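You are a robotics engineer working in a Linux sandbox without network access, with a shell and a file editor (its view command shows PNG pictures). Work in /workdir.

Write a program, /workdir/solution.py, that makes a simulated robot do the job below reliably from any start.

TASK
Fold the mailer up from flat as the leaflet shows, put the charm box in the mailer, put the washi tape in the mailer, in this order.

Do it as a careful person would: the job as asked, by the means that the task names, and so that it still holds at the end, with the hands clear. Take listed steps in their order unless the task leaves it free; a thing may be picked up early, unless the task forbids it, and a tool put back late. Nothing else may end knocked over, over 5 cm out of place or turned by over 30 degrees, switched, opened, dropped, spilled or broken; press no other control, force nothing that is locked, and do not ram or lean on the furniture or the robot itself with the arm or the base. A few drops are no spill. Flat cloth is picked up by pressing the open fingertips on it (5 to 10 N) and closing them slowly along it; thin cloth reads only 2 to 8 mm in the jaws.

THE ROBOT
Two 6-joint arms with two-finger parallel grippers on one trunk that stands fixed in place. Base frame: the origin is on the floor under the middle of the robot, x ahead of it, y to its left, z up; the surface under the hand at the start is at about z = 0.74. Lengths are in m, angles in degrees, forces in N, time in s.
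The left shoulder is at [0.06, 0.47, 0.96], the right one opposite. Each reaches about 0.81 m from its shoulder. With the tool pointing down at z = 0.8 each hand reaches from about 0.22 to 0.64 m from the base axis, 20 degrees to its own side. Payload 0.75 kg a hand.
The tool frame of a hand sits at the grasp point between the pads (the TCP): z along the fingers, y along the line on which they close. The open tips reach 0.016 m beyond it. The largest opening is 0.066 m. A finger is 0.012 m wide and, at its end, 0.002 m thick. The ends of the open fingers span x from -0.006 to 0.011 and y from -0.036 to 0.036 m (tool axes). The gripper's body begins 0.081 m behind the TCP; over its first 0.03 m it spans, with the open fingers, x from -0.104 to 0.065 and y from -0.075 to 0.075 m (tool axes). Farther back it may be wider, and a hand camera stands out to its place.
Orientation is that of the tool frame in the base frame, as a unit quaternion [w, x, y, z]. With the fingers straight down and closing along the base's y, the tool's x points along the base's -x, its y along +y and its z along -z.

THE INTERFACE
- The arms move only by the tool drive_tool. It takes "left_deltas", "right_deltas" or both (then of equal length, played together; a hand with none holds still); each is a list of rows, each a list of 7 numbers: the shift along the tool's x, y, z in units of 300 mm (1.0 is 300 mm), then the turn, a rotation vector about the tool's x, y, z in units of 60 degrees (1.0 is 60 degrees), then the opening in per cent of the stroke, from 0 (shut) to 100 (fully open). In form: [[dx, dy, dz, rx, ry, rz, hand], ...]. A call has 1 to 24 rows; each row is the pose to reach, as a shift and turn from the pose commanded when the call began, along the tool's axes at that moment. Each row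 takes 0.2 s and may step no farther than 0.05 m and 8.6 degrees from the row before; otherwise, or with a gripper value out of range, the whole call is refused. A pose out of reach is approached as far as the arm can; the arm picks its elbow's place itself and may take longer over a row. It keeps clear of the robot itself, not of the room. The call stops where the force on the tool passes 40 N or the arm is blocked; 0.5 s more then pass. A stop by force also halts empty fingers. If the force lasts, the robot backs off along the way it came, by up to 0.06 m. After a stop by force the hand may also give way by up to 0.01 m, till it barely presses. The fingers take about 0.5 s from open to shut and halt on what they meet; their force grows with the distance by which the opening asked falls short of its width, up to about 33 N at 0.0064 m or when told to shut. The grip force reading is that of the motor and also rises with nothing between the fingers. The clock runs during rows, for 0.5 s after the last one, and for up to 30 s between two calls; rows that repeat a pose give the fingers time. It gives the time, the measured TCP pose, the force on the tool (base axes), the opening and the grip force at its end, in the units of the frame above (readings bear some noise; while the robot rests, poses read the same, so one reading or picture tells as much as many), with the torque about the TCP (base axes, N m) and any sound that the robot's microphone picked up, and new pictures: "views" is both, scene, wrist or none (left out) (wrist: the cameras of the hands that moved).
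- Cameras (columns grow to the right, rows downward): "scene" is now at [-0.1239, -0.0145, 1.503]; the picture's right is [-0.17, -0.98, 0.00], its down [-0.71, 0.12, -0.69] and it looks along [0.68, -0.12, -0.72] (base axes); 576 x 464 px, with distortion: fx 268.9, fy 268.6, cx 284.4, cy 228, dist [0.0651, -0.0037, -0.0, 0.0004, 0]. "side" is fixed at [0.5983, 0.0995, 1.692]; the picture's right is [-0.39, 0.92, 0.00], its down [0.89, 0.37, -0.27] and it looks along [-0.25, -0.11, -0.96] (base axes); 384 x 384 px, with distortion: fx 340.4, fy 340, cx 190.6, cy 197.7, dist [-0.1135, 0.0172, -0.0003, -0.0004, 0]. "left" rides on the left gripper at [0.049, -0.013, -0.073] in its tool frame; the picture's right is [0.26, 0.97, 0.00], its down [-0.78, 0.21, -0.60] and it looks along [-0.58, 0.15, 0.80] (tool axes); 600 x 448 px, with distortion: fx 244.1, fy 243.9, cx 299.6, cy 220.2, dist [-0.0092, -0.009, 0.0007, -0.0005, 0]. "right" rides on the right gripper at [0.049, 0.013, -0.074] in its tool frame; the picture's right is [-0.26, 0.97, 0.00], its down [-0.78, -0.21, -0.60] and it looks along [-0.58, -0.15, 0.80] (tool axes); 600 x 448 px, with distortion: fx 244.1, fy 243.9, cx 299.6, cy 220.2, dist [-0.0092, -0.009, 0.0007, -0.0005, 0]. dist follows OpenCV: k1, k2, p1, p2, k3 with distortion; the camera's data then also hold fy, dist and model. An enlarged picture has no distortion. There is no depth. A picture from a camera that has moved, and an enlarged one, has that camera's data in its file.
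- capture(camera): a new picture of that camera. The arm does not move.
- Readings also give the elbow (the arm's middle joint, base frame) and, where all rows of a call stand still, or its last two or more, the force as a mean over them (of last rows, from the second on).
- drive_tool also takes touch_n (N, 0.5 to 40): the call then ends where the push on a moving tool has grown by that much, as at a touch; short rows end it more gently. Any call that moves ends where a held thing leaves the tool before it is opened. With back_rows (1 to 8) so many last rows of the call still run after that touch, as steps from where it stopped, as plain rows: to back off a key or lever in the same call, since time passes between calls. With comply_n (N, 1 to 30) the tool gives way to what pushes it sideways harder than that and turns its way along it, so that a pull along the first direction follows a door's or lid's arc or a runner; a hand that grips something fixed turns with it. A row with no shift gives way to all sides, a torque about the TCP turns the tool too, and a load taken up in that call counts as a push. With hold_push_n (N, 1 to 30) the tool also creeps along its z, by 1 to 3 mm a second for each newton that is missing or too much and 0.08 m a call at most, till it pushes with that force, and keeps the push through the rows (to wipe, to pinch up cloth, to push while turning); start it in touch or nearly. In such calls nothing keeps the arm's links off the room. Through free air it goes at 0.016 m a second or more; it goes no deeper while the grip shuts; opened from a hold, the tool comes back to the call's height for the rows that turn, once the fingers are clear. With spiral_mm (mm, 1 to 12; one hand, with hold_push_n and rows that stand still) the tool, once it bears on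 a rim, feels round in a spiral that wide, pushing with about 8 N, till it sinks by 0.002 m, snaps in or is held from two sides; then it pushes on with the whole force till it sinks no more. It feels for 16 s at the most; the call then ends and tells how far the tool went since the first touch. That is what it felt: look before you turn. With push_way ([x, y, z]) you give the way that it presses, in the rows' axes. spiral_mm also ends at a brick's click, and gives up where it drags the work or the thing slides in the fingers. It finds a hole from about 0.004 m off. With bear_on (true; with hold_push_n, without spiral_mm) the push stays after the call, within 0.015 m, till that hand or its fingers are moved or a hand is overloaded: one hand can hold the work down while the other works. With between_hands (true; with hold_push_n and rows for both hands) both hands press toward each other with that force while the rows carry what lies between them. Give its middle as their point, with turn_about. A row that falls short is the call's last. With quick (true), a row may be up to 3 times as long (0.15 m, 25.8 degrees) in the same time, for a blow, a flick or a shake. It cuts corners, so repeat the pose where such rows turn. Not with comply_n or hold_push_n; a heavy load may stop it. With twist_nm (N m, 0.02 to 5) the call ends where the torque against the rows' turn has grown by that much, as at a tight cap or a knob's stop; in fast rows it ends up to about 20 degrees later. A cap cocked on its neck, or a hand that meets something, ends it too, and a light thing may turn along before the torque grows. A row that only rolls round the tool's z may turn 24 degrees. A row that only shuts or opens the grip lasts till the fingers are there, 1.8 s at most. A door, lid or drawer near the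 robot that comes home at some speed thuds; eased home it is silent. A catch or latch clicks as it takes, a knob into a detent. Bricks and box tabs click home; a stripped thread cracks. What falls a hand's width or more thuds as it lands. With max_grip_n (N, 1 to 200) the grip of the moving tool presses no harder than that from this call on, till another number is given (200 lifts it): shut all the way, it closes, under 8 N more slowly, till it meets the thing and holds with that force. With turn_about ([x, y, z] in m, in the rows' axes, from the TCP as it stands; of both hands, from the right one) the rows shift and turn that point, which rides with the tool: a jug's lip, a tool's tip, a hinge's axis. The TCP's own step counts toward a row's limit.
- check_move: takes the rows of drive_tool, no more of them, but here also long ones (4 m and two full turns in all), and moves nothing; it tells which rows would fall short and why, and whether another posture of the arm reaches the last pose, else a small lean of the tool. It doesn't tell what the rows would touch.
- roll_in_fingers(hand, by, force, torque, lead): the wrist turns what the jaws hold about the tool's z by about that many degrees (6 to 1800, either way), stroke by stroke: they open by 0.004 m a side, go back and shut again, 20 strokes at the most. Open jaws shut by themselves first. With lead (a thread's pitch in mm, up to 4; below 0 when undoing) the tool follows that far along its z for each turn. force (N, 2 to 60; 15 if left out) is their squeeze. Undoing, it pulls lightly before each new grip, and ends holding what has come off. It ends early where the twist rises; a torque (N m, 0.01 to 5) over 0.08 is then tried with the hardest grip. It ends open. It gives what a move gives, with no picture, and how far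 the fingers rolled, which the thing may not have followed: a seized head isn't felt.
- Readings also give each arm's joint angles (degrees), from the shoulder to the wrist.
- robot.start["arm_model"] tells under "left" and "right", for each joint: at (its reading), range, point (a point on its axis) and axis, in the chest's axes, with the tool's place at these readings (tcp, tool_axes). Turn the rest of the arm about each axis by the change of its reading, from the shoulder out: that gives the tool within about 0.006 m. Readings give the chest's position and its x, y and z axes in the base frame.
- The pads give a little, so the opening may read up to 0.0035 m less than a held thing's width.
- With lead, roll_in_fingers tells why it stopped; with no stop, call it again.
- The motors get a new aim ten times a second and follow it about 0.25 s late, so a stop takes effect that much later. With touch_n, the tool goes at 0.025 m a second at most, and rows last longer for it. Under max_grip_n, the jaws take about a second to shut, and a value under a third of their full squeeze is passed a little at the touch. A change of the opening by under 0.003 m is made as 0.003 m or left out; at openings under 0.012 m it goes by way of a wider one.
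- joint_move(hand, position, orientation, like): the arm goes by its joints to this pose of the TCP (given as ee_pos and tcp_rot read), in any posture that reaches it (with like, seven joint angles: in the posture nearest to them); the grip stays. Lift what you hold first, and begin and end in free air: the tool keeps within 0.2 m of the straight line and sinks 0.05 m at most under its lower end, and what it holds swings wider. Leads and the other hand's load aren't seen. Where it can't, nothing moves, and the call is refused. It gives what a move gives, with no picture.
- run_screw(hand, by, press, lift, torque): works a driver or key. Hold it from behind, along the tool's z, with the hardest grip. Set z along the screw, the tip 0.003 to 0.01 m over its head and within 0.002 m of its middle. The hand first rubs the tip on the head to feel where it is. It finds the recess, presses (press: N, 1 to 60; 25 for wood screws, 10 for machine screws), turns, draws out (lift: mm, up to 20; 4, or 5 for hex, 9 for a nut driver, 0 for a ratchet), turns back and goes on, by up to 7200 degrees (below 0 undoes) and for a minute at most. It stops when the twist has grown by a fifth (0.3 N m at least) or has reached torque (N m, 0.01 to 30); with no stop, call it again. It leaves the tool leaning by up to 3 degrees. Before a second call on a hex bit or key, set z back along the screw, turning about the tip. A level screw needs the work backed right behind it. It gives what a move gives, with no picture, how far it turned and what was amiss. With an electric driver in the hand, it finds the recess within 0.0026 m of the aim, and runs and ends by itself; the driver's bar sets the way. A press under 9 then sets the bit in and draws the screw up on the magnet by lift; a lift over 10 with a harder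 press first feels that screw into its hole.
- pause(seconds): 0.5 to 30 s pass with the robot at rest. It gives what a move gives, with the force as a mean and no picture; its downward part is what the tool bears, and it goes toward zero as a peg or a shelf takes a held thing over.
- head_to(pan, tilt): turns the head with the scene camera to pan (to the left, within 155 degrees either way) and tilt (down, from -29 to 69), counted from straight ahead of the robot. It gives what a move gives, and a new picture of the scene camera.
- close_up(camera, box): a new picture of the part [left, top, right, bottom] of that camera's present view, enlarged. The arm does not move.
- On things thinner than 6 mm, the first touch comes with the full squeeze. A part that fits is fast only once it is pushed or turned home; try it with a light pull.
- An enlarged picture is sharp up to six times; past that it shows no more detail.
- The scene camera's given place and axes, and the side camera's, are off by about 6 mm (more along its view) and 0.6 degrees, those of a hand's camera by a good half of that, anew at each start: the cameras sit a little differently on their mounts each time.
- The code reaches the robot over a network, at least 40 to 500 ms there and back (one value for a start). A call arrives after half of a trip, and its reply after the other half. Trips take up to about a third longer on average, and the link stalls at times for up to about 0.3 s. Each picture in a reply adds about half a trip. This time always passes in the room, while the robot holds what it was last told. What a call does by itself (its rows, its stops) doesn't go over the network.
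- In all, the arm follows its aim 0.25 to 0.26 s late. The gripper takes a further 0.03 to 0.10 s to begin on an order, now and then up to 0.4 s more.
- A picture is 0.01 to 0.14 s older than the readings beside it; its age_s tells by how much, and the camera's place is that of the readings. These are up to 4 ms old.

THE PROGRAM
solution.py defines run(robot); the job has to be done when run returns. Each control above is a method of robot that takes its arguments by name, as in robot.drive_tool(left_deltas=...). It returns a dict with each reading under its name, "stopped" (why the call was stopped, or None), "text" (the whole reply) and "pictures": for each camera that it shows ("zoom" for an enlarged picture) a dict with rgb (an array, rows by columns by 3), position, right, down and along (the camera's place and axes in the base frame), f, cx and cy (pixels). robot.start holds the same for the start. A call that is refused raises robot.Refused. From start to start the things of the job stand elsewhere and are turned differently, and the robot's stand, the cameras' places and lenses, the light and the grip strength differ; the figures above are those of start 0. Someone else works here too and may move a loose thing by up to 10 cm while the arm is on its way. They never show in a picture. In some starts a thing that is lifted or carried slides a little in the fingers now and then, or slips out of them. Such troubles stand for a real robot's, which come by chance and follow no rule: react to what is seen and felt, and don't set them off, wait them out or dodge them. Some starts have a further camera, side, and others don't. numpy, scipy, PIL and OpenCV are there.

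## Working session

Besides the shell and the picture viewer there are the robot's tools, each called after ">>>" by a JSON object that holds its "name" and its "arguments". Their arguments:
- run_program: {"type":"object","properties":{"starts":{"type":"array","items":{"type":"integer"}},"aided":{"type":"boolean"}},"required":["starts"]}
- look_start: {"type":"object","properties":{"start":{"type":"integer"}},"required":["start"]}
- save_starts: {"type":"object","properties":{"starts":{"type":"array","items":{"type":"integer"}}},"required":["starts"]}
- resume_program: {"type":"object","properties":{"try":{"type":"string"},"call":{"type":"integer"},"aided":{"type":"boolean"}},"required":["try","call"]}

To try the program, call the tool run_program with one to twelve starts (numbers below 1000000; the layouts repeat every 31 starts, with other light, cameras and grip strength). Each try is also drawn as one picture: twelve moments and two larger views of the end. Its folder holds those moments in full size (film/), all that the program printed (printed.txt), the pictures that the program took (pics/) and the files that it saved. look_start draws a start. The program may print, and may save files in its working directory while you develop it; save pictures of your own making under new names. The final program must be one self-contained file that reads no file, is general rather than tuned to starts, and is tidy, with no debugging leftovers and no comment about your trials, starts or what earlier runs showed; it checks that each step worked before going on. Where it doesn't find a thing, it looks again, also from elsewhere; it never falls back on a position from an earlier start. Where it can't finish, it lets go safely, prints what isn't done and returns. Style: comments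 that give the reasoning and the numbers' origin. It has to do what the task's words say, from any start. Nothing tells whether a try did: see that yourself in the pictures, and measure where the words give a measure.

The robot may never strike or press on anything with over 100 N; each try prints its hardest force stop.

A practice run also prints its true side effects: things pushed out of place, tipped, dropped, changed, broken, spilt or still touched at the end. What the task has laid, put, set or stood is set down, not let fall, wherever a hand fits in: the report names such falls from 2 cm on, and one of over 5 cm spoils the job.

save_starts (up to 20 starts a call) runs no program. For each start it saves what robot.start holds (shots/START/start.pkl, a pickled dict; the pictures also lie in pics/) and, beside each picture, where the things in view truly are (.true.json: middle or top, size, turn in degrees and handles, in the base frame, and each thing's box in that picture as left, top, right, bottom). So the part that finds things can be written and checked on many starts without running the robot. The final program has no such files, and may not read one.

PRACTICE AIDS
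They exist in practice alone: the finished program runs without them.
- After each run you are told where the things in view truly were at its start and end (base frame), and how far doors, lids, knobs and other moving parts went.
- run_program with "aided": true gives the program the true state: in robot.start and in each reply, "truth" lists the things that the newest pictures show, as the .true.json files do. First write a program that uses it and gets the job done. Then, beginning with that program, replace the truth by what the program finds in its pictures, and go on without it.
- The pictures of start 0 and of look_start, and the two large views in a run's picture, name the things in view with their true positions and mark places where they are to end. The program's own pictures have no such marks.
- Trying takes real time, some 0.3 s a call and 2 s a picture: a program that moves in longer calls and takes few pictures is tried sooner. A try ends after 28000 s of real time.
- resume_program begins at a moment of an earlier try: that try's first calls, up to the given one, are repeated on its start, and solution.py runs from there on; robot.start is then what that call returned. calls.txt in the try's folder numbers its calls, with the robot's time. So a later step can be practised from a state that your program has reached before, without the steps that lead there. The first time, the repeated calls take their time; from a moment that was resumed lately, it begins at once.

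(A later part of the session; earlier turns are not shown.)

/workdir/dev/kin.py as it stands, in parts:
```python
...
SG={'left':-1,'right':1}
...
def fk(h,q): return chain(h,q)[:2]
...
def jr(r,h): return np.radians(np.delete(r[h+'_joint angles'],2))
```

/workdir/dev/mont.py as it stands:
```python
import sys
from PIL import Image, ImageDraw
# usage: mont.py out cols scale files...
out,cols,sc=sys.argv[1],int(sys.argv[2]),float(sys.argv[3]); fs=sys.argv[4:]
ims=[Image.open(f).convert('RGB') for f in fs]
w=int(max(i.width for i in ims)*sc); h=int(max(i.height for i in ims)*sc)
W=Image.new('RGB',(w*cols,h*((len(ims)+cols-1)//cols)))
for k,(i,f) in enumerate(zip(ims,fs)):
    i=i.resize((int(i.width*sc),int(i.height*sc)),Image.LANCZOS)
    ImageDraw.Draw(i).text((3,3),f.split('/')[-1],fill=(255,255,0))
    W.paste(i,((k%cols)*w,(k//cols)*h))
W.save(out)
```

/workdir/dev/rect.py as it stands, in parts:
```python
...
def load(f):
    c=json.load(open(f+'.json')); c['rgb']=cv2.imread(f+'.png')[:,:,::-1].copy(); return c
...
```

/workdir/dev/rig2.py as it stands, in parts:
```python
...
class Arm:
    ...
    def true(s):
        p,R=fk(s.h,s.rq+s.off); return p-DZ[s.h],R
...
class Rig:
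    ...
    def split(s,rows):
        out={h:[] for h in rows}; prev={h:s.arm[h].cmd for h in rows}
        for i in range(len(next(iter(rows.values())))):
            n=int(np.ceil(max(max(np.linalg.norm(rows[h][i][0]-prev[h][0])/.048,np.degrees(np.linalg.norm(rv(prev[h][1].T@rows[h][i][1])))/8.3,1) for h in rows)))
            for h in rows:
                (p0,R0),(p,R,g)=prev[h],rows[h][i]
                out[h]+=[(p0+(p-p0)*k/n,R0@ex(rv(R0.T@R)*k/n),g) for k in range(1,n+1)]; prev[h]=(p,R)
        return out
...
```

```bash
cd /workdir; sed -n '100,290p' runs/048_start2/log.txt | grep -v " r t=.*tip=\[ *[0-9-]* *-[45][0-9] *2\]" | cut -c1-170 | sed -n '20,150p'
```

```text
   #77  truth [0.452, 0.004, 0.741] -93.0 0 FW=18.3
#78 up l t=146.5 tip=[-81 154 104] err=[1 0 3] rot=0.4 F=[-0.9, -0.6, -4.0] gap=0.0/22 q1=20 q4=49 
   #79  truth [0.452, 0.004, 0.741] -93.0 0 FW=20.2 LFE=7.8
#80 pre l t=152.0 tip=[-142   42    8] err=[-2  2 -1] rot=0.3 F=[1.4, -0.4, 2.2] gap=44.5/0 q1=33 q4=17 
#81 raise l t=154.9 tip=[-70  35  52] err=[ 0 -5  1] rot=1.3 F=[-10.1, 3.3, 1.2] gap=45.2/2 q1=39 q4=45 
   #82  truth [0.452, 0.004, 0.741] -93.0 0 FW=85.9 LFE=7.9
#83 over l t=157.7 tip=[-34  37  35] err=[-3 -3 -4] rot=2.5 F=[-10.6, 3.9, 5.6] gap=45.2/2 q1=46 q4=50 
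   #84  truth [0.453, 0.004, 0.741] -94.0 0 FW=135.1
#85 over l t=160.1 tip=[-26  37  27] err=[-7 -3 -1] rot=3.4 F=[-12.8, 4.8, 20.1] gap=46.0/4 q1=48 q4=51 
   #86  truth [0.453, 0.004, 0.741] -94.0 0 FW=150.3 LFE=-38.7 RFE=-38.4
#87 over l t=162.1 tip=[-23  37  19] err=[-5 -3 -5] rot=3.9 F=[-7.2, -0.7, 16.7] gap=45.2/1 q1=49 q4=50 
   #88  truth [0.453, 0.004, 0.741] -94.0 0 FW=160.2 LFE=-74.5 RFE=-74.5
#89 off l t=166.0 tip=[-90  40 108] err=[ 1  0 -1] rot=0.1 F=[1.0, 1.0, -2.6] gap=44.5/0 q1=31 q4=50 
   #90  truth [0.453, 0.004, 0.741] -94.0 0 FW=89.5 LFE=-37.3 RFE=-37.3
#91 hup r t=168.9 tip=[ 17 -52 101] err=[ 2 -2  1] rot=0.3 F=[-0.2, -0.4, -3.4] gap=0.0/22 q1=35 q4=36 
   #92  truth [0.453, 0.005, 0.741] -94.0 0 FW=89.5 LFE=-37.3 RFE=-37.3
mailer [0.4528 0.0046 0.74  ] -3.9396305103751073
#93 park l t=171.4 tip=[  1 201 129] err=[ 1  1 -1] rot=0.1 F=[6.7, -2.4, -2.2] gap=0.0/22 q1=25 q4=59 
#94 hold r t=175.1 tip=[ -1 -62   2] err=[-1 -2 -1] rot=0.7 F=[-1.4, -2.6, 20.2] gap=0.0/23 q1=50 q4=48 
#95 pre l t=177.8 tip=[122 127  16] err=[ 0 -1  2] rot=0.2 F=[0.7, 0.1, 2.0] gap=65.7/0 q1=56 q4=59 
#96 swing l t=181.2 tip=[31 91 16] err=[ 0 -4  2] rot=0.5 F=[-6.1, 3.4, 1.9] gap=44.8/0 q1=45 q4=46 
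   #97  truth [0.453, 0.004, 0.741] -94.0 0 FW=89.4 LFE=-37.3 RFE=-37.3
#98 back l t=184.8 tip=[ 25 155  10] err=[-3  0 -4] rot=0.9 F=[-7.7, 2.3, 2.4] gap=65.7/0 q1=50 q4=54 
   #99  truth [0.453, 0.004, 0.741] -94.0 0 FW=89.4 LFE=-37.3 RFE=-37.3
#100 fold l t=187.9 tip=[51 72 17] err=[4 0 3] rot=0.7 F=[-8.7, 4.7, 2.5] gap=27.7/0 q1=56 q4=55 
   #101  truth [0.453, 0.004, 0.741] -94.0 0 FW=89.4 LFE=-37.3 RFE=-37.3
#102 pinch l t=190.0 tip=[65 71 16] err=[2 1 2] rot=0.3 F=[-7.6, 4.5, 2.2] gap=0.0/23 q1=57 q4=56 
   #103  truth [0.453, 0.005, 0.741] -94.0 0 FW=89.4 LFE=-37.3 RFE=-37.3
#104 open l t=193.8 tip=[ 24 125 100] err=[-1  0  0] rot=0.4 F=[0.4, -0.4, -3.4] gap=66.1/0 q1=42 q4=62 
   #105  truth [0.453, 0.005, 0.741] -94.0 0 FW=89.4 LFE=-37.3 RFE=-37.3
#106 pre l t=197.1 tip=[-123  127   14] err=[-1 -1  0] rot=0.3 F=[0.4, 0.2, 1.6] gap=66.1/0 q1=32 q4=35 
#107 swing l t=200.4 tip=[-33  94  15] err=[-2  0  1] rot=0.5 F=[-4.8, 4.5, 1.4] gap=44.8/0 q1=43 q4=44 
   #108  truth [0.453, 0.005, 0.741] -94.0 0 FW=87.5 LFE=116.8 RFE=-37.3
#109 back l t=204.1 tip=[-29 155  13] err=[-1  0 -1] rot=0.1 F=[0.1, -0.4, 1.8] gap=66.1/0 q1=33 q4=38 
   #110  truth [0.453, 0.005, 0.741] -94.0 0 FW=87.2 LFE=60.7 RFE=-37.3
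#111 fold l t=207.1 tip=[-49  73  12] err=[-1  1 -2] rot=0.6 F=[-3.0, 4.3, 2.6] gap=28.1/1 q1=39 q4=38 
   #112  truth [0.453, 0.005, 0.741] -94.0 0 FW=84.7 LFE=156.2 RFE=-37.3
#113 pinch l t=209.2 tip=[-62  72  13] err=[ 2  2 -1] rot=0.7 F=[-0.6, 4.3, 5.7] gap=6.8/29 q1=39 q4=37 
   #114  truth [0.453, 0.004, 0.741] -94.0 0 FW=90.8 LFE=172.0 RFE=-37.3
#115 open l t=212.9 tip=[-26 123 100] err=[-1 -2  0] rot=0.4 F=[-0.2, 0.0, -3.0] gap=65.7/0 q1=25 q4=47 
   #116  truth [0.453, 0.004, 0.741] -94.0 0 FW=88.2 LFE=93.7 RFE=-37.3
#117 hup r t=216.0 tip=[ -1 -60  97] err=[-1  0 -3] rot=0.3 F=[-0.3, -1.0, -2.6] gap=0.0/23 q1=41 q4=59 
   #118  truth [0.454, 0.006, 0.741] -94.0 0 FW=88.2 LFE=93.6 RFE=-37.2
mailer [0.4536 0.0058 0.74  ] -3.9447226550108554
#119 park r t=221.7 tip=[   0 -198  129] err=[ 0  2 -1] rot=0.3 F=[6.7, 3.0, -0.9] gap=0.0/23 q1=19 q4=45 
#121 hold l t=229.0 tip=[-1 62  3] err=[-1  2  0] rot=0.5 F=[-1.8, 1.6, 18.5] gap=0.0/22 q1=50 q4=53 
#122 pre r t=231.5 tip=[ 120 -129   12] err=[-2 -1 -2] rot=0.4 F=[-0.9, -1.3, 2.3] gap=65.7/0 q1=50 q4=45 
#123 swing r t=234.9 tip=[ 31 -93  15] err=[-1  2  1] rot=0.4 F=[-4.6, -4.1, 2.4] gap=44.8/0 q1=42 q4=34 
   #124  truth [0.454, 0.006, 0.741] -94.0 0 FW=88.2 LFE=93.6 RFE=-37.2
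#125 back r t=238.7 tip=[  28 -155   15] err=[0 0 1] rot=0.4 F=[-1.4, 0.2, 2.9] gap=65.7/0 q1=43 q4=40 
   #126  truth [0.454, 0.006, 0.741] -94.0 0 FW=88.2 LFE=93.6 RFE=-37.2
#127 fold r t=241.7 tip=[ 53 -73  16] err=[ 5 -1  2] rot=0.7 F=[-7.3, -5.0, 1.3] gap=27.7/0 q1=52 q4=43 
   #128  truth [0.454, 0.006, 0.741] -94.0 0 FW=88.2 LFE=93.6 RFE=-37.2
#129 pinch r t=243.8 tip=[ 65 -71  15] err=[ 2 -1  1] rot=0.0 F=[-7.2, -4.4, 1.4] gap=0.0/23 q1=52 q4=44 
   #130  truth [0.454, 0.006, 0.741] -94.0 0 FW=88.2 LFE=93.6 RFE=-37.2
#131 open r t=247.5 tip=[  27 -126   99] err=[ 2 -1 -1] rot=0.5 F=[1.1, 0.9, -2.8] gap=66.1/0 q1=37 q4=50 
   #132  truth [0.454, 0.006, 0.741] -94.0 0 FW=88.2 LFE=93.6 RFE=-37.2
#133 pre r t=250.6 tip=[-120 -127   13] err=[ 2  1 -1] rot=0.5 F=[-1.2, -0.8, 1.9] gap=66.1/0 q1=31 q4=23 
#134 swing r t=254.0 tip=[-32 -93  13] err=[-1  2 -1] rot=0.4 F=[-3.9, -4.4, 1.9] gap=44.8/0 q1=41 q4=32 
   #135  truth [0.454, 0.006, 0.741] -94.0 0 FW=86.7 LFE=93.6 RFE=118.7
#136 back r t=257.8 tip=[ -27 -156   12] err=[ 1 -1 -2] rot=0.4 F=[-1.2, -1.3, 2.0] gap=66.1/0 q1=31 q4=26 
   #137  truth [0.454, 0.006, 0.741] -94.0 0 FW=86.7 LFE=93.6 RFE=61.1
#138 fold r t=260.8 tip=[-49 -73  13] err=[-1 -1 -1] rot=0.6 F=[-4.3, -4.2, 2.3] gap=28.1/0 q1=38 q4=27 
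   #139  truth [0.454, 0.006, 0.741] -94.0 0 FW=85.3 LFE=93.6 RFE=152.7
#140 pinch r t=262.9 tip=[-63 -72  13] err=[ 1 -2 -1] rot=0.5 F=[-5.6, -7.6, 5.8] gap=6.1/29 q1=38 q4=27 
   #141  truth [0.454, 0.006, 0.741] -94.0 0 FW=91.6 LFE=93.6 RFE=172.0
#142 open r t=266.6 tip=[ -25 -123  101] err=[0 2 1] rot=0.2 F=[-0.3, -0.3, -3.6] gap=66.1/0 q1=22 q4=35 
   #143  truth [0.454, 0.006, 0.741] -94.0 0 FW=87.8 LFE=93.6 RFE=93.4
#144 hup l t=269.6 tip=[ 1 62 97] err=[ 1  2 -3] rot=0.4 F=[0.1, -0.2, -2.7] gap=0.0/23 q1=42 q4=64 
   #145  truth [0.454, 0.005, 0.741] -94.0 0 FW=87.7 LFE=93.6 RFE=93.3
mailer [0.454  0.0052 0.74  ] -3.760842892067131
mailer [0.454  0.0052 0.74  ] -3.760842892067131
#146 park l t=272.2 tip=[  4 243 130] err=[4 3 0] rot=0.3 F=[7.2, -1.3, -1.0] gap=0.0/22 q1=24 q4=61 
#149 above l t=282.2 tip=[  1 247  -1] err=[ 1  2 -1] rot=0.2 F=[0.9, 0.2, 3.7] gap=33.8/0 q1=38 q4=46 
#150 push l t=283.9 tip=[  2 238  -1] err=[ 2  2 -1] rot=1.6 F=[-3.9, 7.4, 4.1] gap=35.0/2 q1=38 q4=46 
N 4.5 reading 2.4
#151 push l t=284.9 tip=[  3 238   0] err=[3 2 0] rot=2.2 F=[-4.8, 11.6, 4.6] gap=35.3/4 q1=38 q4=46 
N 6.390000000000001 reading 4.0
   #152  truth [0.454, 0.005, 0.741] -94.0 0 FW=87.7 LFE=93.6 RFE=93.3
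#153 lift l t=288.2 tip=[ -1 217  32] err=[ -1 -15   3] rot=2.5 F=[1.1, 2.5, -4.7] gap=34.2/0 q1=35 q4=49 
   #154  truth [0.454, 0.005, 0.741] -94.0 0 FW=87.7 LFE=93.5 LIW=7.4 LOW=15.2 LWT=8.3 RFE=93.3
#155 lift l t=292.5 tip=[  0 177  93] err=[ 0 -3  1] rot=0.4 F=[-3.0, 2.9, -2.1] gap=34.2/0 q1=30 q4=56 
   #156  truth [0.454, 0.005, 0.741] -94.0 0 FW=87.7 LFE=93.5 LIW=6.7 LOW=48.3 LWT=7.6 RFE=93.3
#157 rel l t=295.4 tip=[  1 242 113] err=[ 1 -2 -1] rot=0.1 F=[0.0, -0.2, -3.2] gap=33.8/0 q1=25 q4=59 
   #158  truth [0.454, 0.005, 0.741] -94.0 0 FW=87.7 LFE=93.5 LOW=20.3 RFE=93.3
#159 under l t=298.7 tip=[  4 221  11] err=[ 4  6 -1] rot=0.7 F=[-5.4, 4.1, 3.0] gap=0.0/23 q1=39 q4=48 
#160 raise l t=302.0 tip=[  4  95 102] err=[ 4  3 -1] rot=0.6 F=[-5.9, 5.5, 1.5] gap=0.0/22 q1=35 q4=53 
   #161  truth [0.454, 0.004, 0.741] -94.0 0 FW=87.7 LFE=93.5 LIW=8.8 LOW=90.5 LWT=10.7 RFE=93.2
#162 roll l t=304.9 tip=[ 1 54 59] err=[1 1 1] rot=0.6 F=[-5.4, 4.3, 2.9] gap=60.4/0 q1=43 q4=55 
   #163  truth [0.454, 0.004, 0.741] -94.0 0 FW=87.7 LFE=93.7 LIW=11.8 LOW=89.9 LWT=85.5 RFE=93.2
#164 hup r t=309.0 tip=[   2 -198  128] err=[ 2  2 -2] rot=0.3 F=[6.3, 3.8, -1.3] gap=0.0/23 q1=21 q4=50 
   #165  truth [0.454, 0.004, 0.741] -94.0 0 FW=87.7 LFE=93.7 LIW=10.4 LOW=90.5 LWT=86.3 RFE=93.2
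#166 roll l t=311.6 tip=[ 2 75 25] err=[ 2 -4  6] rot=0.9 F=[-5.1, 4.4, 2.1] gap=31.9/1 q1=51 q4=68 
   #167  truth [0.455, 0.003, 0.741] -93.0 0 FW=87.7 LFE=90.0 LIW=50.9 LOW=88.9 LWT=98.7 RFE=92.8
#168 pinch l t=313.7 tip=[ 1 97 24] err=[ 1 -7  7] rot=1.1 F=[4.9, -5.7, 1.8] gap=20.5/28 q1=50 q4=67 
   #169  truth [0.454, 0.004, 0.741] -93.0 0 FW=87.7 LFE=89.5 LIW=71.0 LOW=89.1 LWT=92.3 RFE=92.7
#170 pinch l t=315.8 tip=[ 1 98 24] err=[ 1 -6  7] rot=1.0 F=[2.4, -3.6, -0.6] gap=19.4/25 q1=50 q4=67 
   #171  truth [0.454, 0.005, 0.741] -93.0 0 FW=87.7 LFE=89.5 LIW=77.1 LOW=89.0 LWT=88.0 RFE=92.7
#172 pinch l t=317.8 tip=[ 1 99 24] err=[ 1 -5  7] rot=1.0 F=[2.0, -3.1, 0.6] gap=18.2/22 q1=50 q4=67 
   #173  truth [0.454, 0.005, 0.741] -93.0 0 FW=87.7 LFE=89.5 LIW=82.8 LOW=89.0 LWT=84.1 RFE=92.7
#174 open l t=320.5 tip=[  0 104  99] err=[ 0  0 -1] rot=0.6 F=[-0.2, 1.4, -2.8] gap=40.3/1 q1=44 q4=78 
   #175  truth [0.454, 0.011, 0.765] -93.0 8 FW=87.7 LFE=88.5 LIW=50.6 LOW=72.0 LWT=62.7 RFE=92.4 ROW=3.2 RWT=1.6
mailer [0.4544 0.011  0.74  ] -3.4668948677615496
#176 above l t=325.3 tip=[  1 103  75] err=[ 1 -2  0] rot=0.4 F=[0.7, -0.2, 2.1] gap=0.0/23 q1=43 q4=69 
#177 press l t=327.2 tip=[ -1 105  62] err=[-1  1 -4] rot=0.6 F=[0.6, -1.0, 3.7] gap=0.0/23 q1=43 q4=67 
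   #178  truth [0.453, 0.001, 0.742] -93.0 0 FW=87.7 LFE=88.5 LIW=52.6 LOW=45.8 LWT=66.9 RFE=92.3
#179 up l t=329.1 tip=[  3 104 101] err=[ 3 -1  1] rot=0.3 F=[0.4, 0.7, -2.9] gap=0.0/22 q1=41 q4=72 
   #180  truth [0.453, 0.001, 0.742] -93.0 0 FW=87.7 LFE=88.5 LIW=44.6 LOW=46.2 LWT=54.9 RFE=92.3
mailer [0.4526 0.0006 0.74  ] -2.9322306042481108
#181 park r t=331.2 tip=[   2 -239  129] err=[ 2  1 -1] rot=0.2 F=[5.7, 3.2, -1.6] gap=0.0/22 q1=17 q4=49 
#183 hold l t=338.1 tip=[ 0 47  2] err=[ 0  2 -1] rot=0.6 F=[1.8, -1.6, 19.2] gap=0.0/22 q1=51 q4=50 
#184 above r t=340.9 tip=[  -2 -245    0] err=[-2  0  0] rot=0.4 F=[-5.7, -2.3, 7.7] gap=33.8/0 q1=33 q4=34 
#185 push l t=342.6 tip=[ 0 47  2] err=[ 0  2 -1] rot=0.3 F=[-2.2, 5.7, 21.5] gap=0.0/23 q1=51 q4=50 
#185 push r t=342.6 tip=[   3 -237    0] err=[ 3 -1  0] rot=1.3 F=[-7.3, -8.7, 7.9] gap=34.6/1 q1=34 q4=34 
N 4.5 reading 1.2
#186 push l t=343.7 tip=[ 0 47  2] err=[ 0  2 -1] rot=0.3 F=[-0.9, 4.6, 22.1] gap=0.0/23 q1=51 q4=50 
#186 push r t=343.7 tip=[   3 -236    0] err=[3 0 0] rot=1.4 F=[-5.0, -10.7, 6.5] gap=35.3/3 q1=34 q4=34 
N 6.5 reading 3.3
#187 push l t=344.8 tip=[ 0 47  2] err=[ 0  2 -1] rot=0.4 F=[-5.0, 9.0, 21.9] gap=0.0/23 q1=51 q4=50 
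#187 push r t=344.8 tip=[   3 -236    0] err=[3 0 0] rot=1.8 F=[-6.7, -14.3, 8.2] gap=35.3/5 q1=34 q4=34 
N 7.58 reading 4.9
   #188  truth [0.452, 0.001, 0.741] -93.0 0 FW=87.7 LFE=88.5 LIW=48.3 LOW=45.2 LWT=59.9 RFE=92.3
#189 lift l t=348.1 tip=[ 0 47  2] err=[ 0  2 -1] rot=0.5 F=[0.9, 3.4, 22.5] gap=0.0/22 q1=51 q4=50 
#189 lift r t=348.1 tip=[  -1 -218   32] err=[-1 14  3] rot=2.7 F=[0.1, -1.9, -5.2] gap=34.2/0 q1=30 q4=36 
   #190  truth [0.452, 0.001, 0.741] -93.0 0 FW=87.7 LFE=88.5 LIW=48.2 LOW=45.2 LWT=59.9 RFE=92.3 RIW=7.5 ROW=14.5 RWT=8.4
#191 lift l t=352.4 tip=[ 0 47  2] err=[ 0  2 -1] rot=0.2 F=[0.2, 1.3, 20.7] gap=0.0/23 q1=51 q4=50 
#191 lift r t=352.4 tip=[  -1 -177   92] err=[-1  2  0] rot=0.6 F=[-3.5, -2.3, -1.0] gap=34.2/0 q1=26 q4=44 
   #192  truth [0.452, 0.001, 0.741] -93.0 0 FW=87.7 LFE=88.5 LIW=48.0 LOW=45.6 LWT=60.0 RFE=92.3 RIW=7.1 ROW=46.8 RWT=7.9
#193 rel l t=355.2 tip=[ 0 47  2] err=[ 0  2 -1] rot=0.4 F=[-1.1, 0.3, 19.2] gap=0.0/22 q1=51 q4=50 
#193 rel r t=355.2 tip=[  -1 -243  113] err=[-1  1 -1] rot=0.2 F=[-1.1, 0.3, -3.5] gap=33.8/0 q1=19 q4=48 
   #194  truth [0.452, 0.001, 0.741] -93.0 0 FW=87.7 LFE=88.5 LIW=48.0 LOW=45.6 LWT=60.0 RFE=92.3 ROW=19.3
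```

```bash
cd /workdir; cat runs/038_start2/log.txt | cut -c1-190 | tail -42; echo; cat runs/039_start2/log.txt | cut -c1-190 | tail -22; ls runs/048_start2/pics | sed -n '60,80p'
```

```text
#159 roll l t=300.6 tip=[ 2 56 59] err=[2 3 1] rot=0.3 F=[-5.7, 5.8, 4.1] gap=60.4/0 q1=44 q4=56 
   #160  truth [0.455, 0.005, 0.741] -95.0 0 FW=83 LFE=97 LIW=17 LOW=91 LWT=81 RFE=94
#161 hup r t=304.6 tip=[  -1 -200  127] err=[-1  0 -3] rot=0.2 F=[5.8, 3.1, -1.8] gap=0.0/22 q1=20 q4=49 
   #162  truth [0.455, 0.005, 0.741] -95.0 0 FW=84 LFE=97 LIW=17 LOW=91 LWT=82 RFE=94
#163 roll l t=306.6 tip=[ 3 56 44] err=[ 3 -1  4] rot=0.7 F=[-5.6, 5.8, 3.6] gap=54.3/1 q1=47 q4=61 
   #164  truth [0.455, 0.006, 0.741] -94.0 0 FW=84 LFE=95 LIW=32 LOW=91 LWT=84 RFE=94
#165 roll l t=309.3 tip=[ 1 66 30] err=[ 1 -3  3] rot=0.7 F=[-3.1, 2.9, 2.3] gap=41.8/2 q1=52 q4=70 
   #166  truth [0.455, 0.004, 0.741] -94.0 0 FW=86 LFE=90 LIW=41 LOW=88 LWT=96 RFE=93
#167 roll l t=311.1 tip=[ 2 76 23] err=[ 2 -3  4] rot=0.4 F=[-6.5, 6.6, 3.0] gap=31.9/1 q1=55 q4=76 
   #168  truth [0.455, 0.003, 0.741] -94.0 0 FW=86 LFE=90 LIW=54 LOW=89 LWT=98 RFE=93
#169 pinch l t=313.2 tip=[ 2 94 24] err=[ 2 -5  7] rot=1.1 F=[7.6, -7.5, 1.7] gap=8.7/29 q1=55 q4=75 
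   #170  truth [0.456, -0.005, 0.741] -94.0 0 FW=85 LFE=90 LIW=111 LOW=90 LWT=69 RFE=93 ROW=1
#171 pinch l t=315.3 tip=[ 1 97 23] err=[ 1 -6  6] rot=1.0 F=[6.4, -7.5, 1.7] gap=8.4/29 q1=51 q4=67 
   #172  truth [0.455, -0.001, 0.743] -94.0 1 FW=85 LBE=1 LFE=90 LIW=112 LOW=90 LWT=68 RFE=93
#173 pinch l t=317.4 tip=[  1 100  23] err=[ 1 -5  6] rot=1.0 F=[6.1, -6.7, 1.3] gap=8.4/29 q1=49 q4=63 
   #174  truth [0.454, 0.0, 0.75] -94.0 4 FW=85 LBE=4 LFE=90 LIW=112 LOW=90 LWT=68 RFE=93
#175 pinch l t=319.7 tip=[  3 103  23] err=[ 3 -2  9] rot=0.9 F=[-7.5, 6.7, 8.1] gap=8.4/29 q1=52 q4=72 
   #176  truth [0.458, 0.004, 0.741] -94.0 0 FW=85 LBE=1 LFE=90 LIW=108 LOW=90 LWT=72 RFE=93
#177 open l t=321.7 tip=[ -1 104  15] err=[-1 -1 -1] rot=0.3 F=[7.7, -6.9, -2.4] gap=12.5/0 q1=51 q4=67 
   #178  truth [0.458, 0.005, 0.741] -94.0 0 FW=85 LBE=1 LFE=90 LIW=104 LOW=90 LWT=75 RFE=93
#179 open l t=324.4 tip=[ -1 104  98] err=[-1 -1 -2] rot=0.2 F=[-0.8, 0.4, -3.1] gap=39.5/0 q1=44 q4=77 
   #180  truth [0.458, 0.005, 0.741] -94.0 0 FW=85 LBE=1 LFE=90 LIW=104 LOW=90 LWT=75 RFE=93

mailer [0.4582 0.005  0.74  ] -3.63540650245486
#181 above l t=329.3 tip=[ -1 103  75] err=[-1 -2  0] rot=0.3 F=[1.4, -1.1, 2.1] gap=0.0/23 q1=44 q4=69 
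   #182  truth [0.458, 0.005, 0.741] -94.0 0 FW=85 LBE=1 LFE=90 LIW=104 LOW=90 LWT=75 RFE=93
    heard: click, click
#183 press l t=331.7 tip=[ -3 104  65] err=[-3 -1 -1] rot=0.5 F=[-3.5, 2.8, 5.5] gap=0.0/23 q1=44 q4=68 
   #184  truth [0.458, 0.005, 0.741] -94.0 0 FW=88 LBE=1 LFE=90 LIW=98 LOW=90 LWT=81 RFE=93
['stopped', 'text', 't', 'chest position', 'chest axes', 'head pan, tilt', 'heard', 'truth', 'pictures']
#185 press l t=333.9 tip=[ -3 104  65] err=[-3 -1 -1] rot=0.7 F=[-5.5, 4.2, 10.0] gap=0.0/23 q1=44 q4=68 
   #186  truth [0.458, 0.005, 0.741] -94.0 0 FW=88 LBE=1 LFE=90 LIW=98 LOW=90 LWT=81 RFE=93
['stopped', 'text', 't', 'chest position', 'chest axes', 'head pan, tilt', 'truth', 'pictures']
#187 press l t=336.1 tip=[ -3 104  65] err=[-3 -1 -1] rot=0.7 F=[-2.6, 1.0, 15.4] gap=0.0/23 q1=44 q4=68 
   #188  truth [0.458, 0.005, 0.741] -94.0 0 FW=88 LBE=1 LFE=90 LIW=97 LOW=90 LWT=83 RFE=93
['stopped', 'text', 't', 'chest position', 'chest axes', 'head pan, tilt', 'truth', 'pictures']
#189 up l t=338.2 tip=[  1 102 102] err=[ 1 -2  2] rot=0.3 F=[-0.3, -0.1, -3.4] gap=0.0/23 q1=42 q4=74 
   #190  truth [0.458, 0.007, 0.742] -94.0 0 FW=88 LBE=1 LFE=90 LIW=96 LOW=90 LWT=83 RFE=93
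   #191  truth [0.458, 0.007, 0.742] -94.0 0 FW=88 LBE=1 LFE=90 LIW=96 LOW=90 LWT=83 RFE=93
   #192  truth [0.458, 0.007, 0.742] -94.0 0 FW=88 LBE=1 LFE=90 LIW=96 LOW=90 LWT=83 RFE=93
098_zoom.png
100_zoom.json
100_zoom.png
104_zoom.json
104_zoom.png
106_zoom.json
106_zoom.png
109_zoom.json
109_zoom.png
111_zoom.json
111_zoom.png
113_zoom.json
113_zoom.png
116_zoom.json
116_zoom.png
122_zoom.json
122_zoom.png
124_zoom.json
124_zoom.png
127_zoom.json
127_zoom.png
```

```bash
cd /workdir; cat runs/048_start2/pics/100_zoom.json; echo; ls runs/035_start2/pics | tr '\n' ' '; ls runs/040_start2/pics | tr '\n' ' '; python3 - <<'P'
import json,glob
for i in range(20):
    t=json.load(open(f'/workdir/shots/{i}/pics/'+[f.split('/')[-1] for f in glob.glob(f'/workdir/shots/{i}/pics/*side.true.json')][0]))
    if i==0: print(type(t), [x['name'] for x in (t if isinstance(t,list) else t['things'])]); print(t[0] if isinstance(t,list) else t['things'][0])
    T={x['name']:x for x in (t if isinstance(t,list) else t['things'])}
    print(i,[ (n.split()[0],T[n].get('centre'),T[n].get('yaw')) for n in ('mailer','charm box','washi tape','sequin pot') if n in T])
P
```

```text
{"position": [-0.1318, -0.0, 1.4909], "right": [-0.0007, -1.0, 0.0], "down": [-0.8184, 0.0005, -0.5747], "along": [0.5747, -0.0004, -0.8184], "f": 747.3, "cx": 286.5, "cy": 230.3, "age_s": 0.027}
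118_zoom.json 118_zoom.png 125_zoom.json 125_zoom.png 127_zoom.json 127_zoom.png 129_zoom.json 129_zoom.png 131_zoom.json 131_zoom.png 134_zoom.json 134_zoom.png 137_zoom.json 137_zoom.png 140_zoom.json 140_zoom.png 142_zoom.json 142_zoom.png 144_zoom.json 144_zoom.png 146_zoom.json 146_zoom.png 149_zoom.json 149_zoom.png 156_zoom.json 156_zoom.png 158_zoom.json 158_zoom.png 161_zoom.json 161_zoom.png 163_zoom.json 163_zoom.png 165_zoom.json 165_zoom.png 169_zoom.json 169_zoom.png 171_zoom.json 171_zoom.png 173_zoom.json 173_zoom.png 175_zoom.json 175_zoom.png 177_zoom.json 177_zoom.png 180_zoom.json 180_zoom.png 182_zoom.json 182_zoom.png 190_zoom.json 190_zoom.png 192_zoom.json 192_zoom.png 194_zoom.json 194_zoom.png 196_zoom.json 196_zoom.png 200_zoom.json 200_zoom.png 202_zoom.json 202_zoom.png 204_zoom.json 204_zoom.png 206_zoom.json 206_zoom.png 210_zoom.json 210_zoom.png 212_zoom.json 212_zoom.png 214_zoom.json 214_zoom.png 216_zoom.json 216_zoom.png 219_zoom.json 219_zoom.png 222_zoom.json 222_zoom.png 230_zoom.json 230_zoom.png 233_zoom.json 233_zoom.png 235_zoom.json 235_zoom.png 237_zoom.json 237_zoom.png 240_zoom.json 240_zoom.png 243_zoom.json 243_zoom.png 245_zoom.json 245_zoom.png 247_zoom.json 247_zoom.png 250_zoom.json 250_zoom.png 252_zoom.json 252_zoom.png 254_zoom.json 254_zoom.png 257_zoom.json 257_zoom.png 260_zoom.json 260_zoom.png 262_zoom.json 262_zoom.png <class 'dict'> ['mailer', 'charm box', 'mailer inside', 'washi tape', 'mailer right wall top', 'mailer right outer wall', 'mailer right inner wall', 'mailer right back ear', 'mailer right front ear', 'mailer left front ear', 'mailer front wall', 'mailer left outer wall', 'mailer back wall', 'mailer left wall top', 'sequin pot', 'mailer left inner wall']
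{'name': 'mailer', 'centre': [0.406, 0.003, 0.741], 'size': [0.216, 0.133, 0.003], 'yaw': -105.0, 'tilt': 0, 'foot_top_z': [0.74, 0.743], 'box': [142, 179, 231, 260]}
0 [('mailer', [0.406, 0.003, 0.741], -105.0), ('charm', [0.522, 0.284, 0.753], 86.0), ('washi', [0.509, -0.24, 0.75], 11.0), ('sequin', [0.58, -0.28, 0.759], -90.0)]
1 [('mailer', [0.393, 0.08, 0.741], -123.0), ('charm', [0.369, 0.342, 0.753], 58.0), ('washi', [0.318, -0.252, 0.75], 15.0)]
2 [('mailer', [0.482, -0.019, 0.741], -91.0), ('charm', [0.616, 0.357, 0.753], 58.0), ('washi', [0.471, -0.331, 0.75], 118.0), ('sequin', [0.58, -0.33, 0.759], -90.0)]
3 [('mailer', [0.448, -0.043, 0.741], -94.0), ('charm', [0.389, 0.324, 0.753], 138.0), ('washi', [0.384, -0.335, 0.75], -81.0), ('sequin', [0.53, -0.33, 0.759], -90.0)]
4 [('mailer', [0.459, -0.025, 0.741], -95.0), ('charm', [0.36, 0.286, 0.753], 15.0), ('washi', [0.398, -0.37, 0.75], -54.0), ('sequin', [0.53, -0.38, 0.759], -90.0)]
5 [('mailer', [0.423, 0.023, 0.741], -113.0), ('charm', [0.454, 0.321, 0.753], -153.0), ('washi', [0.354, -0.337, 0.75], -90.0)]
6 [('mailer', [0.413, 0.034, 0.741], -118.0), ('charm', [0.317, 0.338, 0.753], 29.0), ('washi', [0.318, -0.324, 0.75], 140.0)]
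7 [('mailer', [0.391, 0.027, 0.741], -96.0), ('charm', [0.479, 0.331, 0.753], -153.0), ('washi', [0.432, -0.339, 0.75], -108.0)]
8 [('mailer', [0.42, 0.023, 0.741], -121.0), ('charm', [0.496, 0.397, 0.753], 73.0), ('washi', [0.586, -0.406, 0.75], -17.0), ('sequin', [0.53, -0.33, 0.759], -90.0)]
9 [('mailer', [0.437, 0.065, 0.741], 100.0), ('charm', [0.306, 0.335, 0.753], -137.0), ('washi', [0.309, -0.369, 0.75], 48.0), ('sequin', [0.53, -0.28, 0.759], -90.0)]
10 [('mailer', [0.45, -0.025, 0.741], 114.0), ('charm', [0.397, 0.365, 0.753], 79.0), ('washi', [0.443, -0.398, 0.75], -177.0), ('sequin', [0.48, -0.33, 0.759], -90.0)]
11 [('mailer', [0.458, 0.046, 0.741], -88.0), ('charm', [0.49, 0.357, 0.753], 105.0), ('washi', [0.357, -0.288, 0.75], 28.0), ('sequin', [0.58, -0.33, 0.759], -90.0)]
12 [('mailer', [0.502, -0.005, 0.741], -87.0), ('charm', [0.454, 0.301, 0.753], 13.0), ('washi', [0.364, -0.311, 0.75], 78.0)]
13 [('mailer', [0.424, -0.043, 0.741], 68.0), ('charm', [0.568, 0.291, 0.753], -97.0), ('washi', [0.574, -0.233, 0.75], -2.0)]
14 [('mailer', [0.472, -0.123, 0.741], -85.0), ('charm', [0.513, 0.286, 0.753], 176.0), ('washi', [0.453, -0.456, 0.75], -133.0), ('sequin', [0.58, -0.48, 0.759], -90.0)]
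15 [('mailer', [0.397, -0.009, 0.741], -119.0), ('charm', [0.522, 0.401, 0.753], -15.0), ('washi', [0.49, -0.261, 0.75], -30.0), ('sequin', [0.48, -0.33, 0.759], -90.0)]
16 [('mailer', [0.435, 0.02, 0.741], -98.0), ('charm', [0.473, 0.343, 0.753], -111.0), ('washi', [0.467, -0.343, 0.75], 113.0), ('sequin', [0.58, -0.33, 0.759], -90.0)]
17 [('mailer', [0.413, -0.034, 0.741], 123.0), ('charm', [0.519, 0.447, 0.753], 13.0), ('washi', [0.303, -0.252, 0.75], -127.0)]
18 [('mailer', [0.438, -0.069, 0.741], -99.0), ('charm', [0.339, 0.344, 0.753], 156.0), ('washi', [0.288, -0.312, 0.75], -137.0), ('sequin', [0.53, -0.38, 0.759], -90.0)]
19 [('mailer', [0.494, 0.045, 0.741], -109.0), ('charm', [0.569, 0.351, 0.753], -127.0), ('washi', [0.508, -0.32, 0.75], 159.0)]
```

```bash
cd /workdir; python3 dev/mont.py /tmp/m.png 3 1.0 runs/035_start2/pics/{118,146,149}_zoom.png runs/048_start2/pics/{091,100}_zoom.png runs/040_start2/pics/262_zoom.png 2>&1 | tail -3; ls runs/048_start2/pics | grep png | tr '\n' ' '
```

```text
000_left.png 000_right.png 000_scene.png 000_side.png 001_scene.png 005_zoom.png 014_zoom.png 016_zoom.png 023_zoom.png 025_zoom.png 030_zoom.png 033_zoom.png 037_zoom.png 041_zoom.png 043_zoom.png 048_zoom.png 050_zoom.png 053_zoom.png 055_zoom.png 058_zoom.png 060_zoom.png 063_zoom.png 072_zoom.png 074_zoom.png 081_zoom.png 083_zoom.png 088_zoom.png 091_zoom.png 094_zoom.png 098_zoom.png 100_zoom.png 104_zoom.png 106_zoom.png 109_zoom.png 111_zoom.png 113_zoom.png 116_zoom.png 122_zoom.png 124_zoom.png 127_zoom.png 129_zoom.png 131_zoom.png 135_zoom.png 137_zoom.png 139_zoom.png 141_zoom.png 144_zoom.png 146_zoom.png 153_zoom.png 155_zoom.png 158_zoom.png 160_zoom.png 162_zoom.png 165_zoom.png 168_zoom.png 170_zoom.png 172_zoom.png 174_zoom.png 177_zoom.png 185_zoom.png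 187_zoom.png 189_zoom.png 191_zoom.png 195_zoom.png 197_zoom.png 199_zoom.png 201_zoom.png 203_zoom.png 205_zoom.png 207_zoom.png 210_zoom.png 213_zoom.png 215_zoom.png 224_zoom.png 226_zoom.png 228_zoom.png 231_zoom.png 234_zoom.png 236_zoom.png 238_zoom.png 240_zoom.png 242_zoom.png 245_zoom.png 247_zoom.png 249_zoom.png 252_zoom.png 254_zoom.png 
```

View /tmp/m.png

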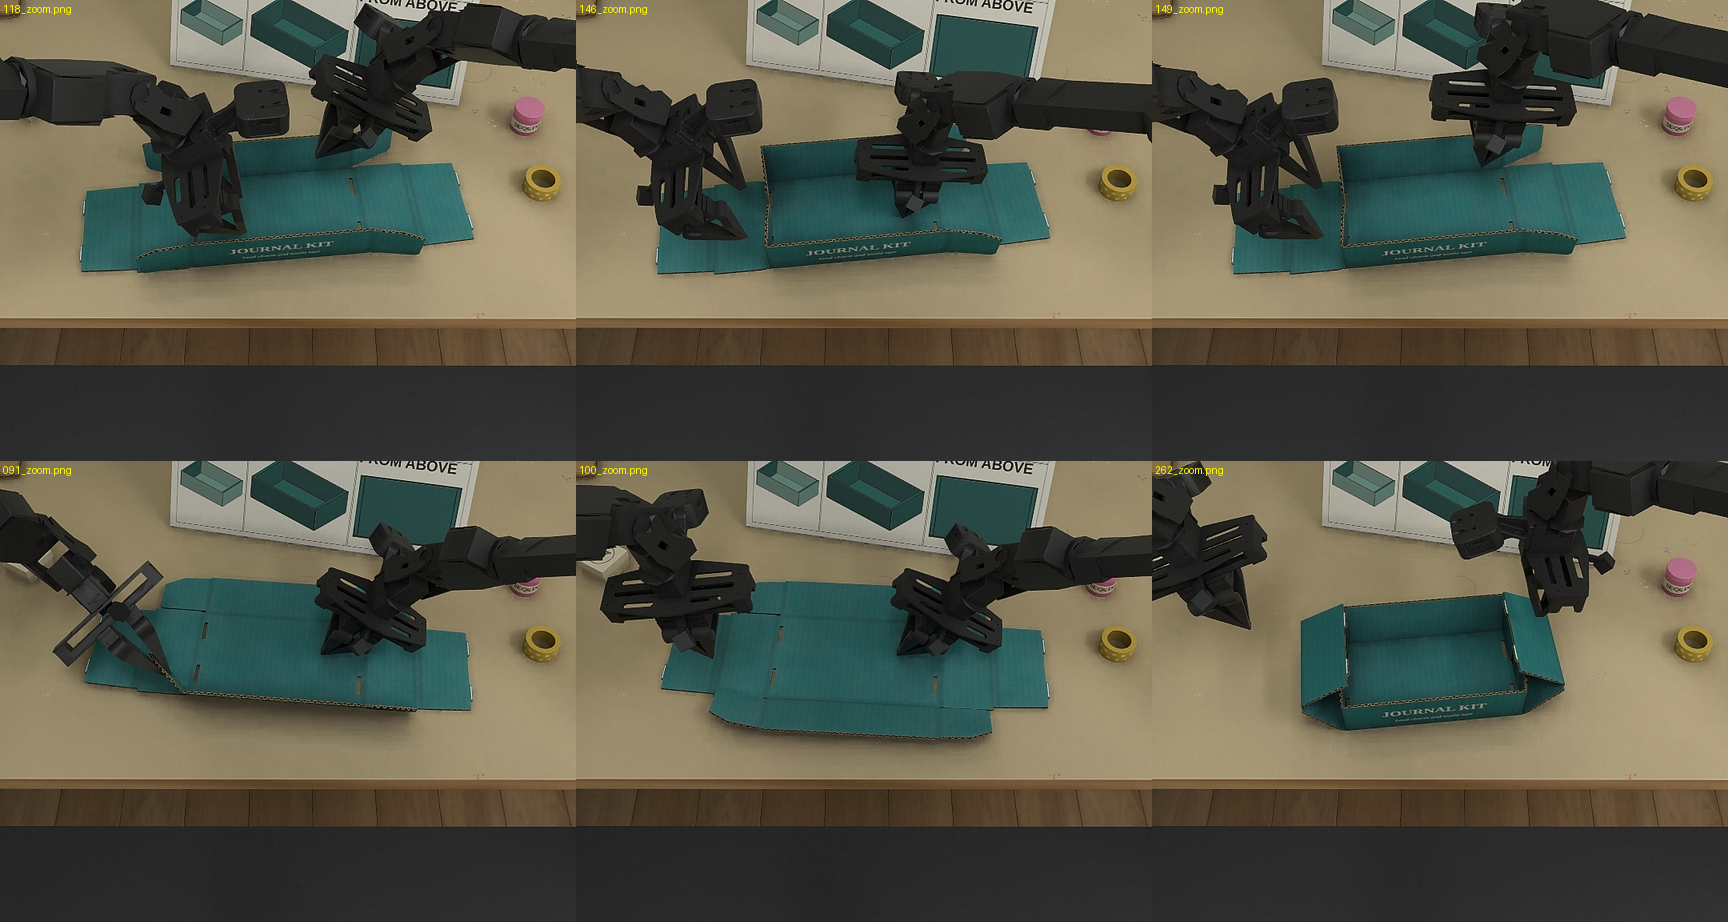

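```bash
cd /workdir/dev; cat ../runs/004_start2/solution.py | tail -25; python3 cal2.py | cut -c1-200 | grep -v "^   q"; python3 - <<'P'
import pickle
from kin import *
for i in range(20):
    s=pickle.load(open(f'../shots/{i}/start.pkl','rb'))
    print(i,s['chest position'],[np.round((fk(h,jr(s,h))[0]-s[h+'_ee_pos'])*1000,1) for h in SG],[round(s['pictures'][h]['f']) for h in SG],np.round(s['pictures']['scene']['position'],3),s['left_finger_gap'],s['right_finger_gap'])
print({k:v for k,v in s['pictures']['left'].items() if k!='rgb'})
P
ls ../runs/004_start3/pics | grep png | tr '\n' ' '
```

```text
    pickle.dump(LOG,open('log.pkl','wb'))
def run(robot):
    g=Rig(robot); LOG.append(('start',None,robot.start))
    T={t['name']:t for t in robot.start['truth']}
    c=np.array(T['mailer']['centre'])
    g.note(robot.head_to(pan=0,tilt=55))
    park={h:[0.33,-0.45*SG[h],1.0] for h in SG}
    for h in SG: g.jm(h,park[h],DOWN)
    g.note(robot.close_up(camera='scene',box=[170,140,400,324]),'zoom')
    rng=np.random.default_rng(1)
    for h in SG:
        s=-SG[h]; n=0
        while n<22:
            p=c+[rng.uniform(-.14,.03),s*rng.uniform(0,.2),0]; p[2]=rng.uniform(.83,.88)
            R=ex([-s*rng.uniform(0,.8),-rng.uniform(-.3,.7),0])@Rz(rng.uniform(-1.7,1.7))@DOWN
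            q=jr(g.last,h); p0,R0=g.cmd[h]; ok=True
            for k in np.linspace(0,1,10):
                q,m=ik(h,p0+(p-p0)*k,R0@ex(rv(R0.T@R)*k),q); ok&=m>0.05 and q[4]>.3
            cam=p+R@[.049,0,-.073]; al=R@[-.58,.15*s,.8]
            hit=cam+al*(.743-cam[2])/min(al[2],-.01)
            if not ok or np.linalg.norm((hit-c)/[1,1.6,1])>.13: continue
            n+=1
            g.move(**{h:[(p,R,100)]},views='wrist',tag='cal',step=.04,ang=8)
        g.jm(h,park[h],DOWN)
    dump()
2 left 22 off [ 2.1 -0.4  0.6 -3.6 -2.3  1.1] cam [-1.6 -1.5  5.5] [ 0.3 -0.7  0. ] rms [1.1 1.7 0.7 0.2 0.2 0.3]
2 right 22 off [-0.9  0.5 -1.   1.6  1.9 -0.8] cam [ 1.3 -2.4 -1.1] [-0.1 -0.2  0. ] rms [1.1 1.2 0.9 0.2 0.2 0.1]
3 left 22 off [ 0.8 -0.9  1.3 -1.1 -2.2 -0.6] cam [-2.   0.2  0.6] [ 0.4 -0.4 -0. ] rms [0.8 1.4 0.8 0.1 0.2 0.2]
3 right 6 off [-0.2 -1.6  2.5  3.9 -5.3  1.9] cam [ 3.3 -0.1 -1.8] [ 0.  -0.3  0. ] rms [0.8 1.5 0.6 0.3 0.4 0.4]
7 left 15 off [-1.1  0.3 -1.1  2.5  2.7 -5.4] cam [-0.1 -2.8  0.4] [-0.2 -0.1  0. ] rms [1.1 1.5 0.5 0.2 0.4 0.2]
7 right 16 off [-0.5  1.3 -1.5 -0.3  2.7 -1.7] cam [-0.1 -1.9  3.5] [-0.1 -0.2  0. ] rms [0.8 1.4 0.9 0.1 0.2 0.2]
0 [-0.0001, 0.0002, 0.9602] [array([ 0.4,  0. , -0.2]), array([ 0.1,  0.5, -0.4])] [244, 244] [-0.124 -0.014  1.503] 0.066 0.066
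1 [0.0001, 0.0001, 0.96] [array([-0.1, -0.3, -0.2]), array([-0. ,  0.6,  0.3])] [244, 244] [-0.149  0.011  1.475] 0.066 0.066
2 [0.0001, 0.0001, 0.96] [array([-0.2,  0.6,  0.5]), array([-0.1,  0.5, -0.5])] [244, 244] [-0.132 -0.004  1.49 ] 0.0661 0.0661
3 [-0.0, -0.0002, 0.9602] [array([ 0.3, -0.1, -0.5]), array([0.3, 0.7, 0.4])] [244, 244] [-0.122 -0.008  1.505] 0.066 0.066
4 [0.0, 0.0, 0.9602] [array([ 0.3, -0.5, -0.1]), array([ 0.4,  0.1, -0.3])] [244, 244] [-0.138 -0.003  1.484] 0.0661 0.0661
5 [0.0001, -0.0, 0.9601] [array([0.6, 0.2, 0.3]), array([0.1, 0.1, 0.1])] [244, 244] [-0.138 -0.013  1.485] 0.0659 0.0659
6 [-0.0002, 0.0001, 0.9599] [array([-0.1, -0.5, -0.1]), array([0.5, 0.7, 0.2])] [244, 244] [-0.141 -0.003  1.481] 0.066 0.066
7 [-0.0, -0.0, 0.9601] [array([-0.2, -0.2, -0.1]), array([ 0.2,  0.4, -0.5])] [244, 244] [-0.121  0.01   1.507] 0.066 0.066
8 [-0.0001, 0.0001, 0.96] [array([ 0.2, -0.2, -0.4]), array([0.4, 0.7, 0.1])] [244, 244] [-0.128  0.01   1.496] 0.066 0.066
9 [-0.0001, 0.0001, 0.96] [array([-0. , -0.1, -0.2]), array([-0. ,  0.9,  0.6])] [244, 244] [-0.123 -0.009  1.503] 0.066 0.066
10 [-0.0001, -0.0, 0.9602] [array([-0.3, -0.3,  0.5]), array([ 0.5, -0.2,  0.1])] [244, 244] [-0.136 -0.012  1.486] 0.0661 0.0661
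11 [-0.0002, -0.0001, 0.9601] [array([ 0. , -0.3, -0.4]), array([ 0.4,  0.2, -0.5])] [244, 244] [-0.138  0.012  1.485] 0.066 0.066
12 [-0.0, -0.0002, 0.96] [array([ 0.1, -0.4,  0.1]), array([0.4, 0.3, 0.2])] [244, 244] [-0.138 -0.012  1.485] 0.0661 0.0661
13 [-0.0002, 0.0001, 0.9598] [array([-0. , -0.2, -0.1]), array([0.2, 0.2, 0.2])] [244, 244] [-0.136 -0.008  1.486] 0.066 0.066
14 [0.0001, 0.0001, 0.96] [array([ 0. , -0.3, -0.4]), array([0.6, 0.4, 0.5])] [244, 244] [-0.123 -0.007  1.502] 0.0659 0.0659
15 [-0.0, 0.0001, 0.9599] [array([ 0.2, -0.4,  0.2]), array([0.4, 0.5, 0.2])] [244, 244] [-0.139  0.004  1.483] 0.066 0.066
16 [-0.0002, -0.0001, 0.9599] [array([ 0.4, -0.3, -0.3]), array([0.3, 0.8, 0. ])] [244, 244] [-0.119  0.007  1.51 ] 0.066 0.066
17 [0.0002, 0.0001, 0.9599] [array([ 0.4, -0.1,  0.1]), array([0.2, 0.4, 0.2])] [244, 244] [-0.124 -0.004  1.501] 0.0659 0.0659
18 [0.0001, 0.0001, 0.96] [array([ 0.1, -0.2,  0. ]), array([-0.1,  0.1, -0.1])] [244, 244] [-0.143  0.006  1.48 ] 0.066 0.066
19 [0.0001, 0.0, 0.9602] [array([ 0.3,  0.2, -0.2]), array([ 0.3,  0.4, -0.4])] [244, 244] [-0.126 -0.016  1.501] 0.066 0.066
{'position': array([0.3269, 0.1664, 1.0545]), 'right': array([-0.2502,  0.9681,  0.018 ]), 'down': array([0.7868, 0.1925, 0.5864]), 'along': array([ 0.5642,  0.1609, -0.8099]), 'f': 244.1, 'cx': 299.6, 'cy': 220.2, 'fy': 243.9, 'dist': array([-0.0092, -0.009 ,  0.0007, -0.0005,  0.    ]), 'model': 'radial', 'age_s': 0.035}
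000_left.png 000_right.png 000_scene.png 000_side.png 001_scene.png 004_zoom.png 005_left.png 007_left.png 008_left.png 009_left.png 011_left.png 012_left.png 013_left.png 015_left.png 016_left.png 018_left.png 019_left.png 021_left.png 022_left.png 024_left.png 025_left.png 027_left.png 028_left.png 029_left.png 031_left.png 032_left.png 033_left.png 035_left.png 038_right.png 039_right.png 040_right.png 042_right.png 043_right.png 044_right.png 046_right.png 047_right.png 049_right.png 050_right.png 052_right.png 053_right.png 054_right.png 056_right.png 057_right.png 059_right.png 060_right.png 061_right.png 063_right.png 064_right.png 066_right.png 067_right.png 
```

```bash
cd /workdir; python3 dev/mont.py /tmp/m.png 3 1.0 runs/004_start3/pics/{005_left,012_left,038_right,043_right}.png runs/004_start7/pics/000_left.png runs/004_start2/pics/000_right.png
```

```text
(no output)
```

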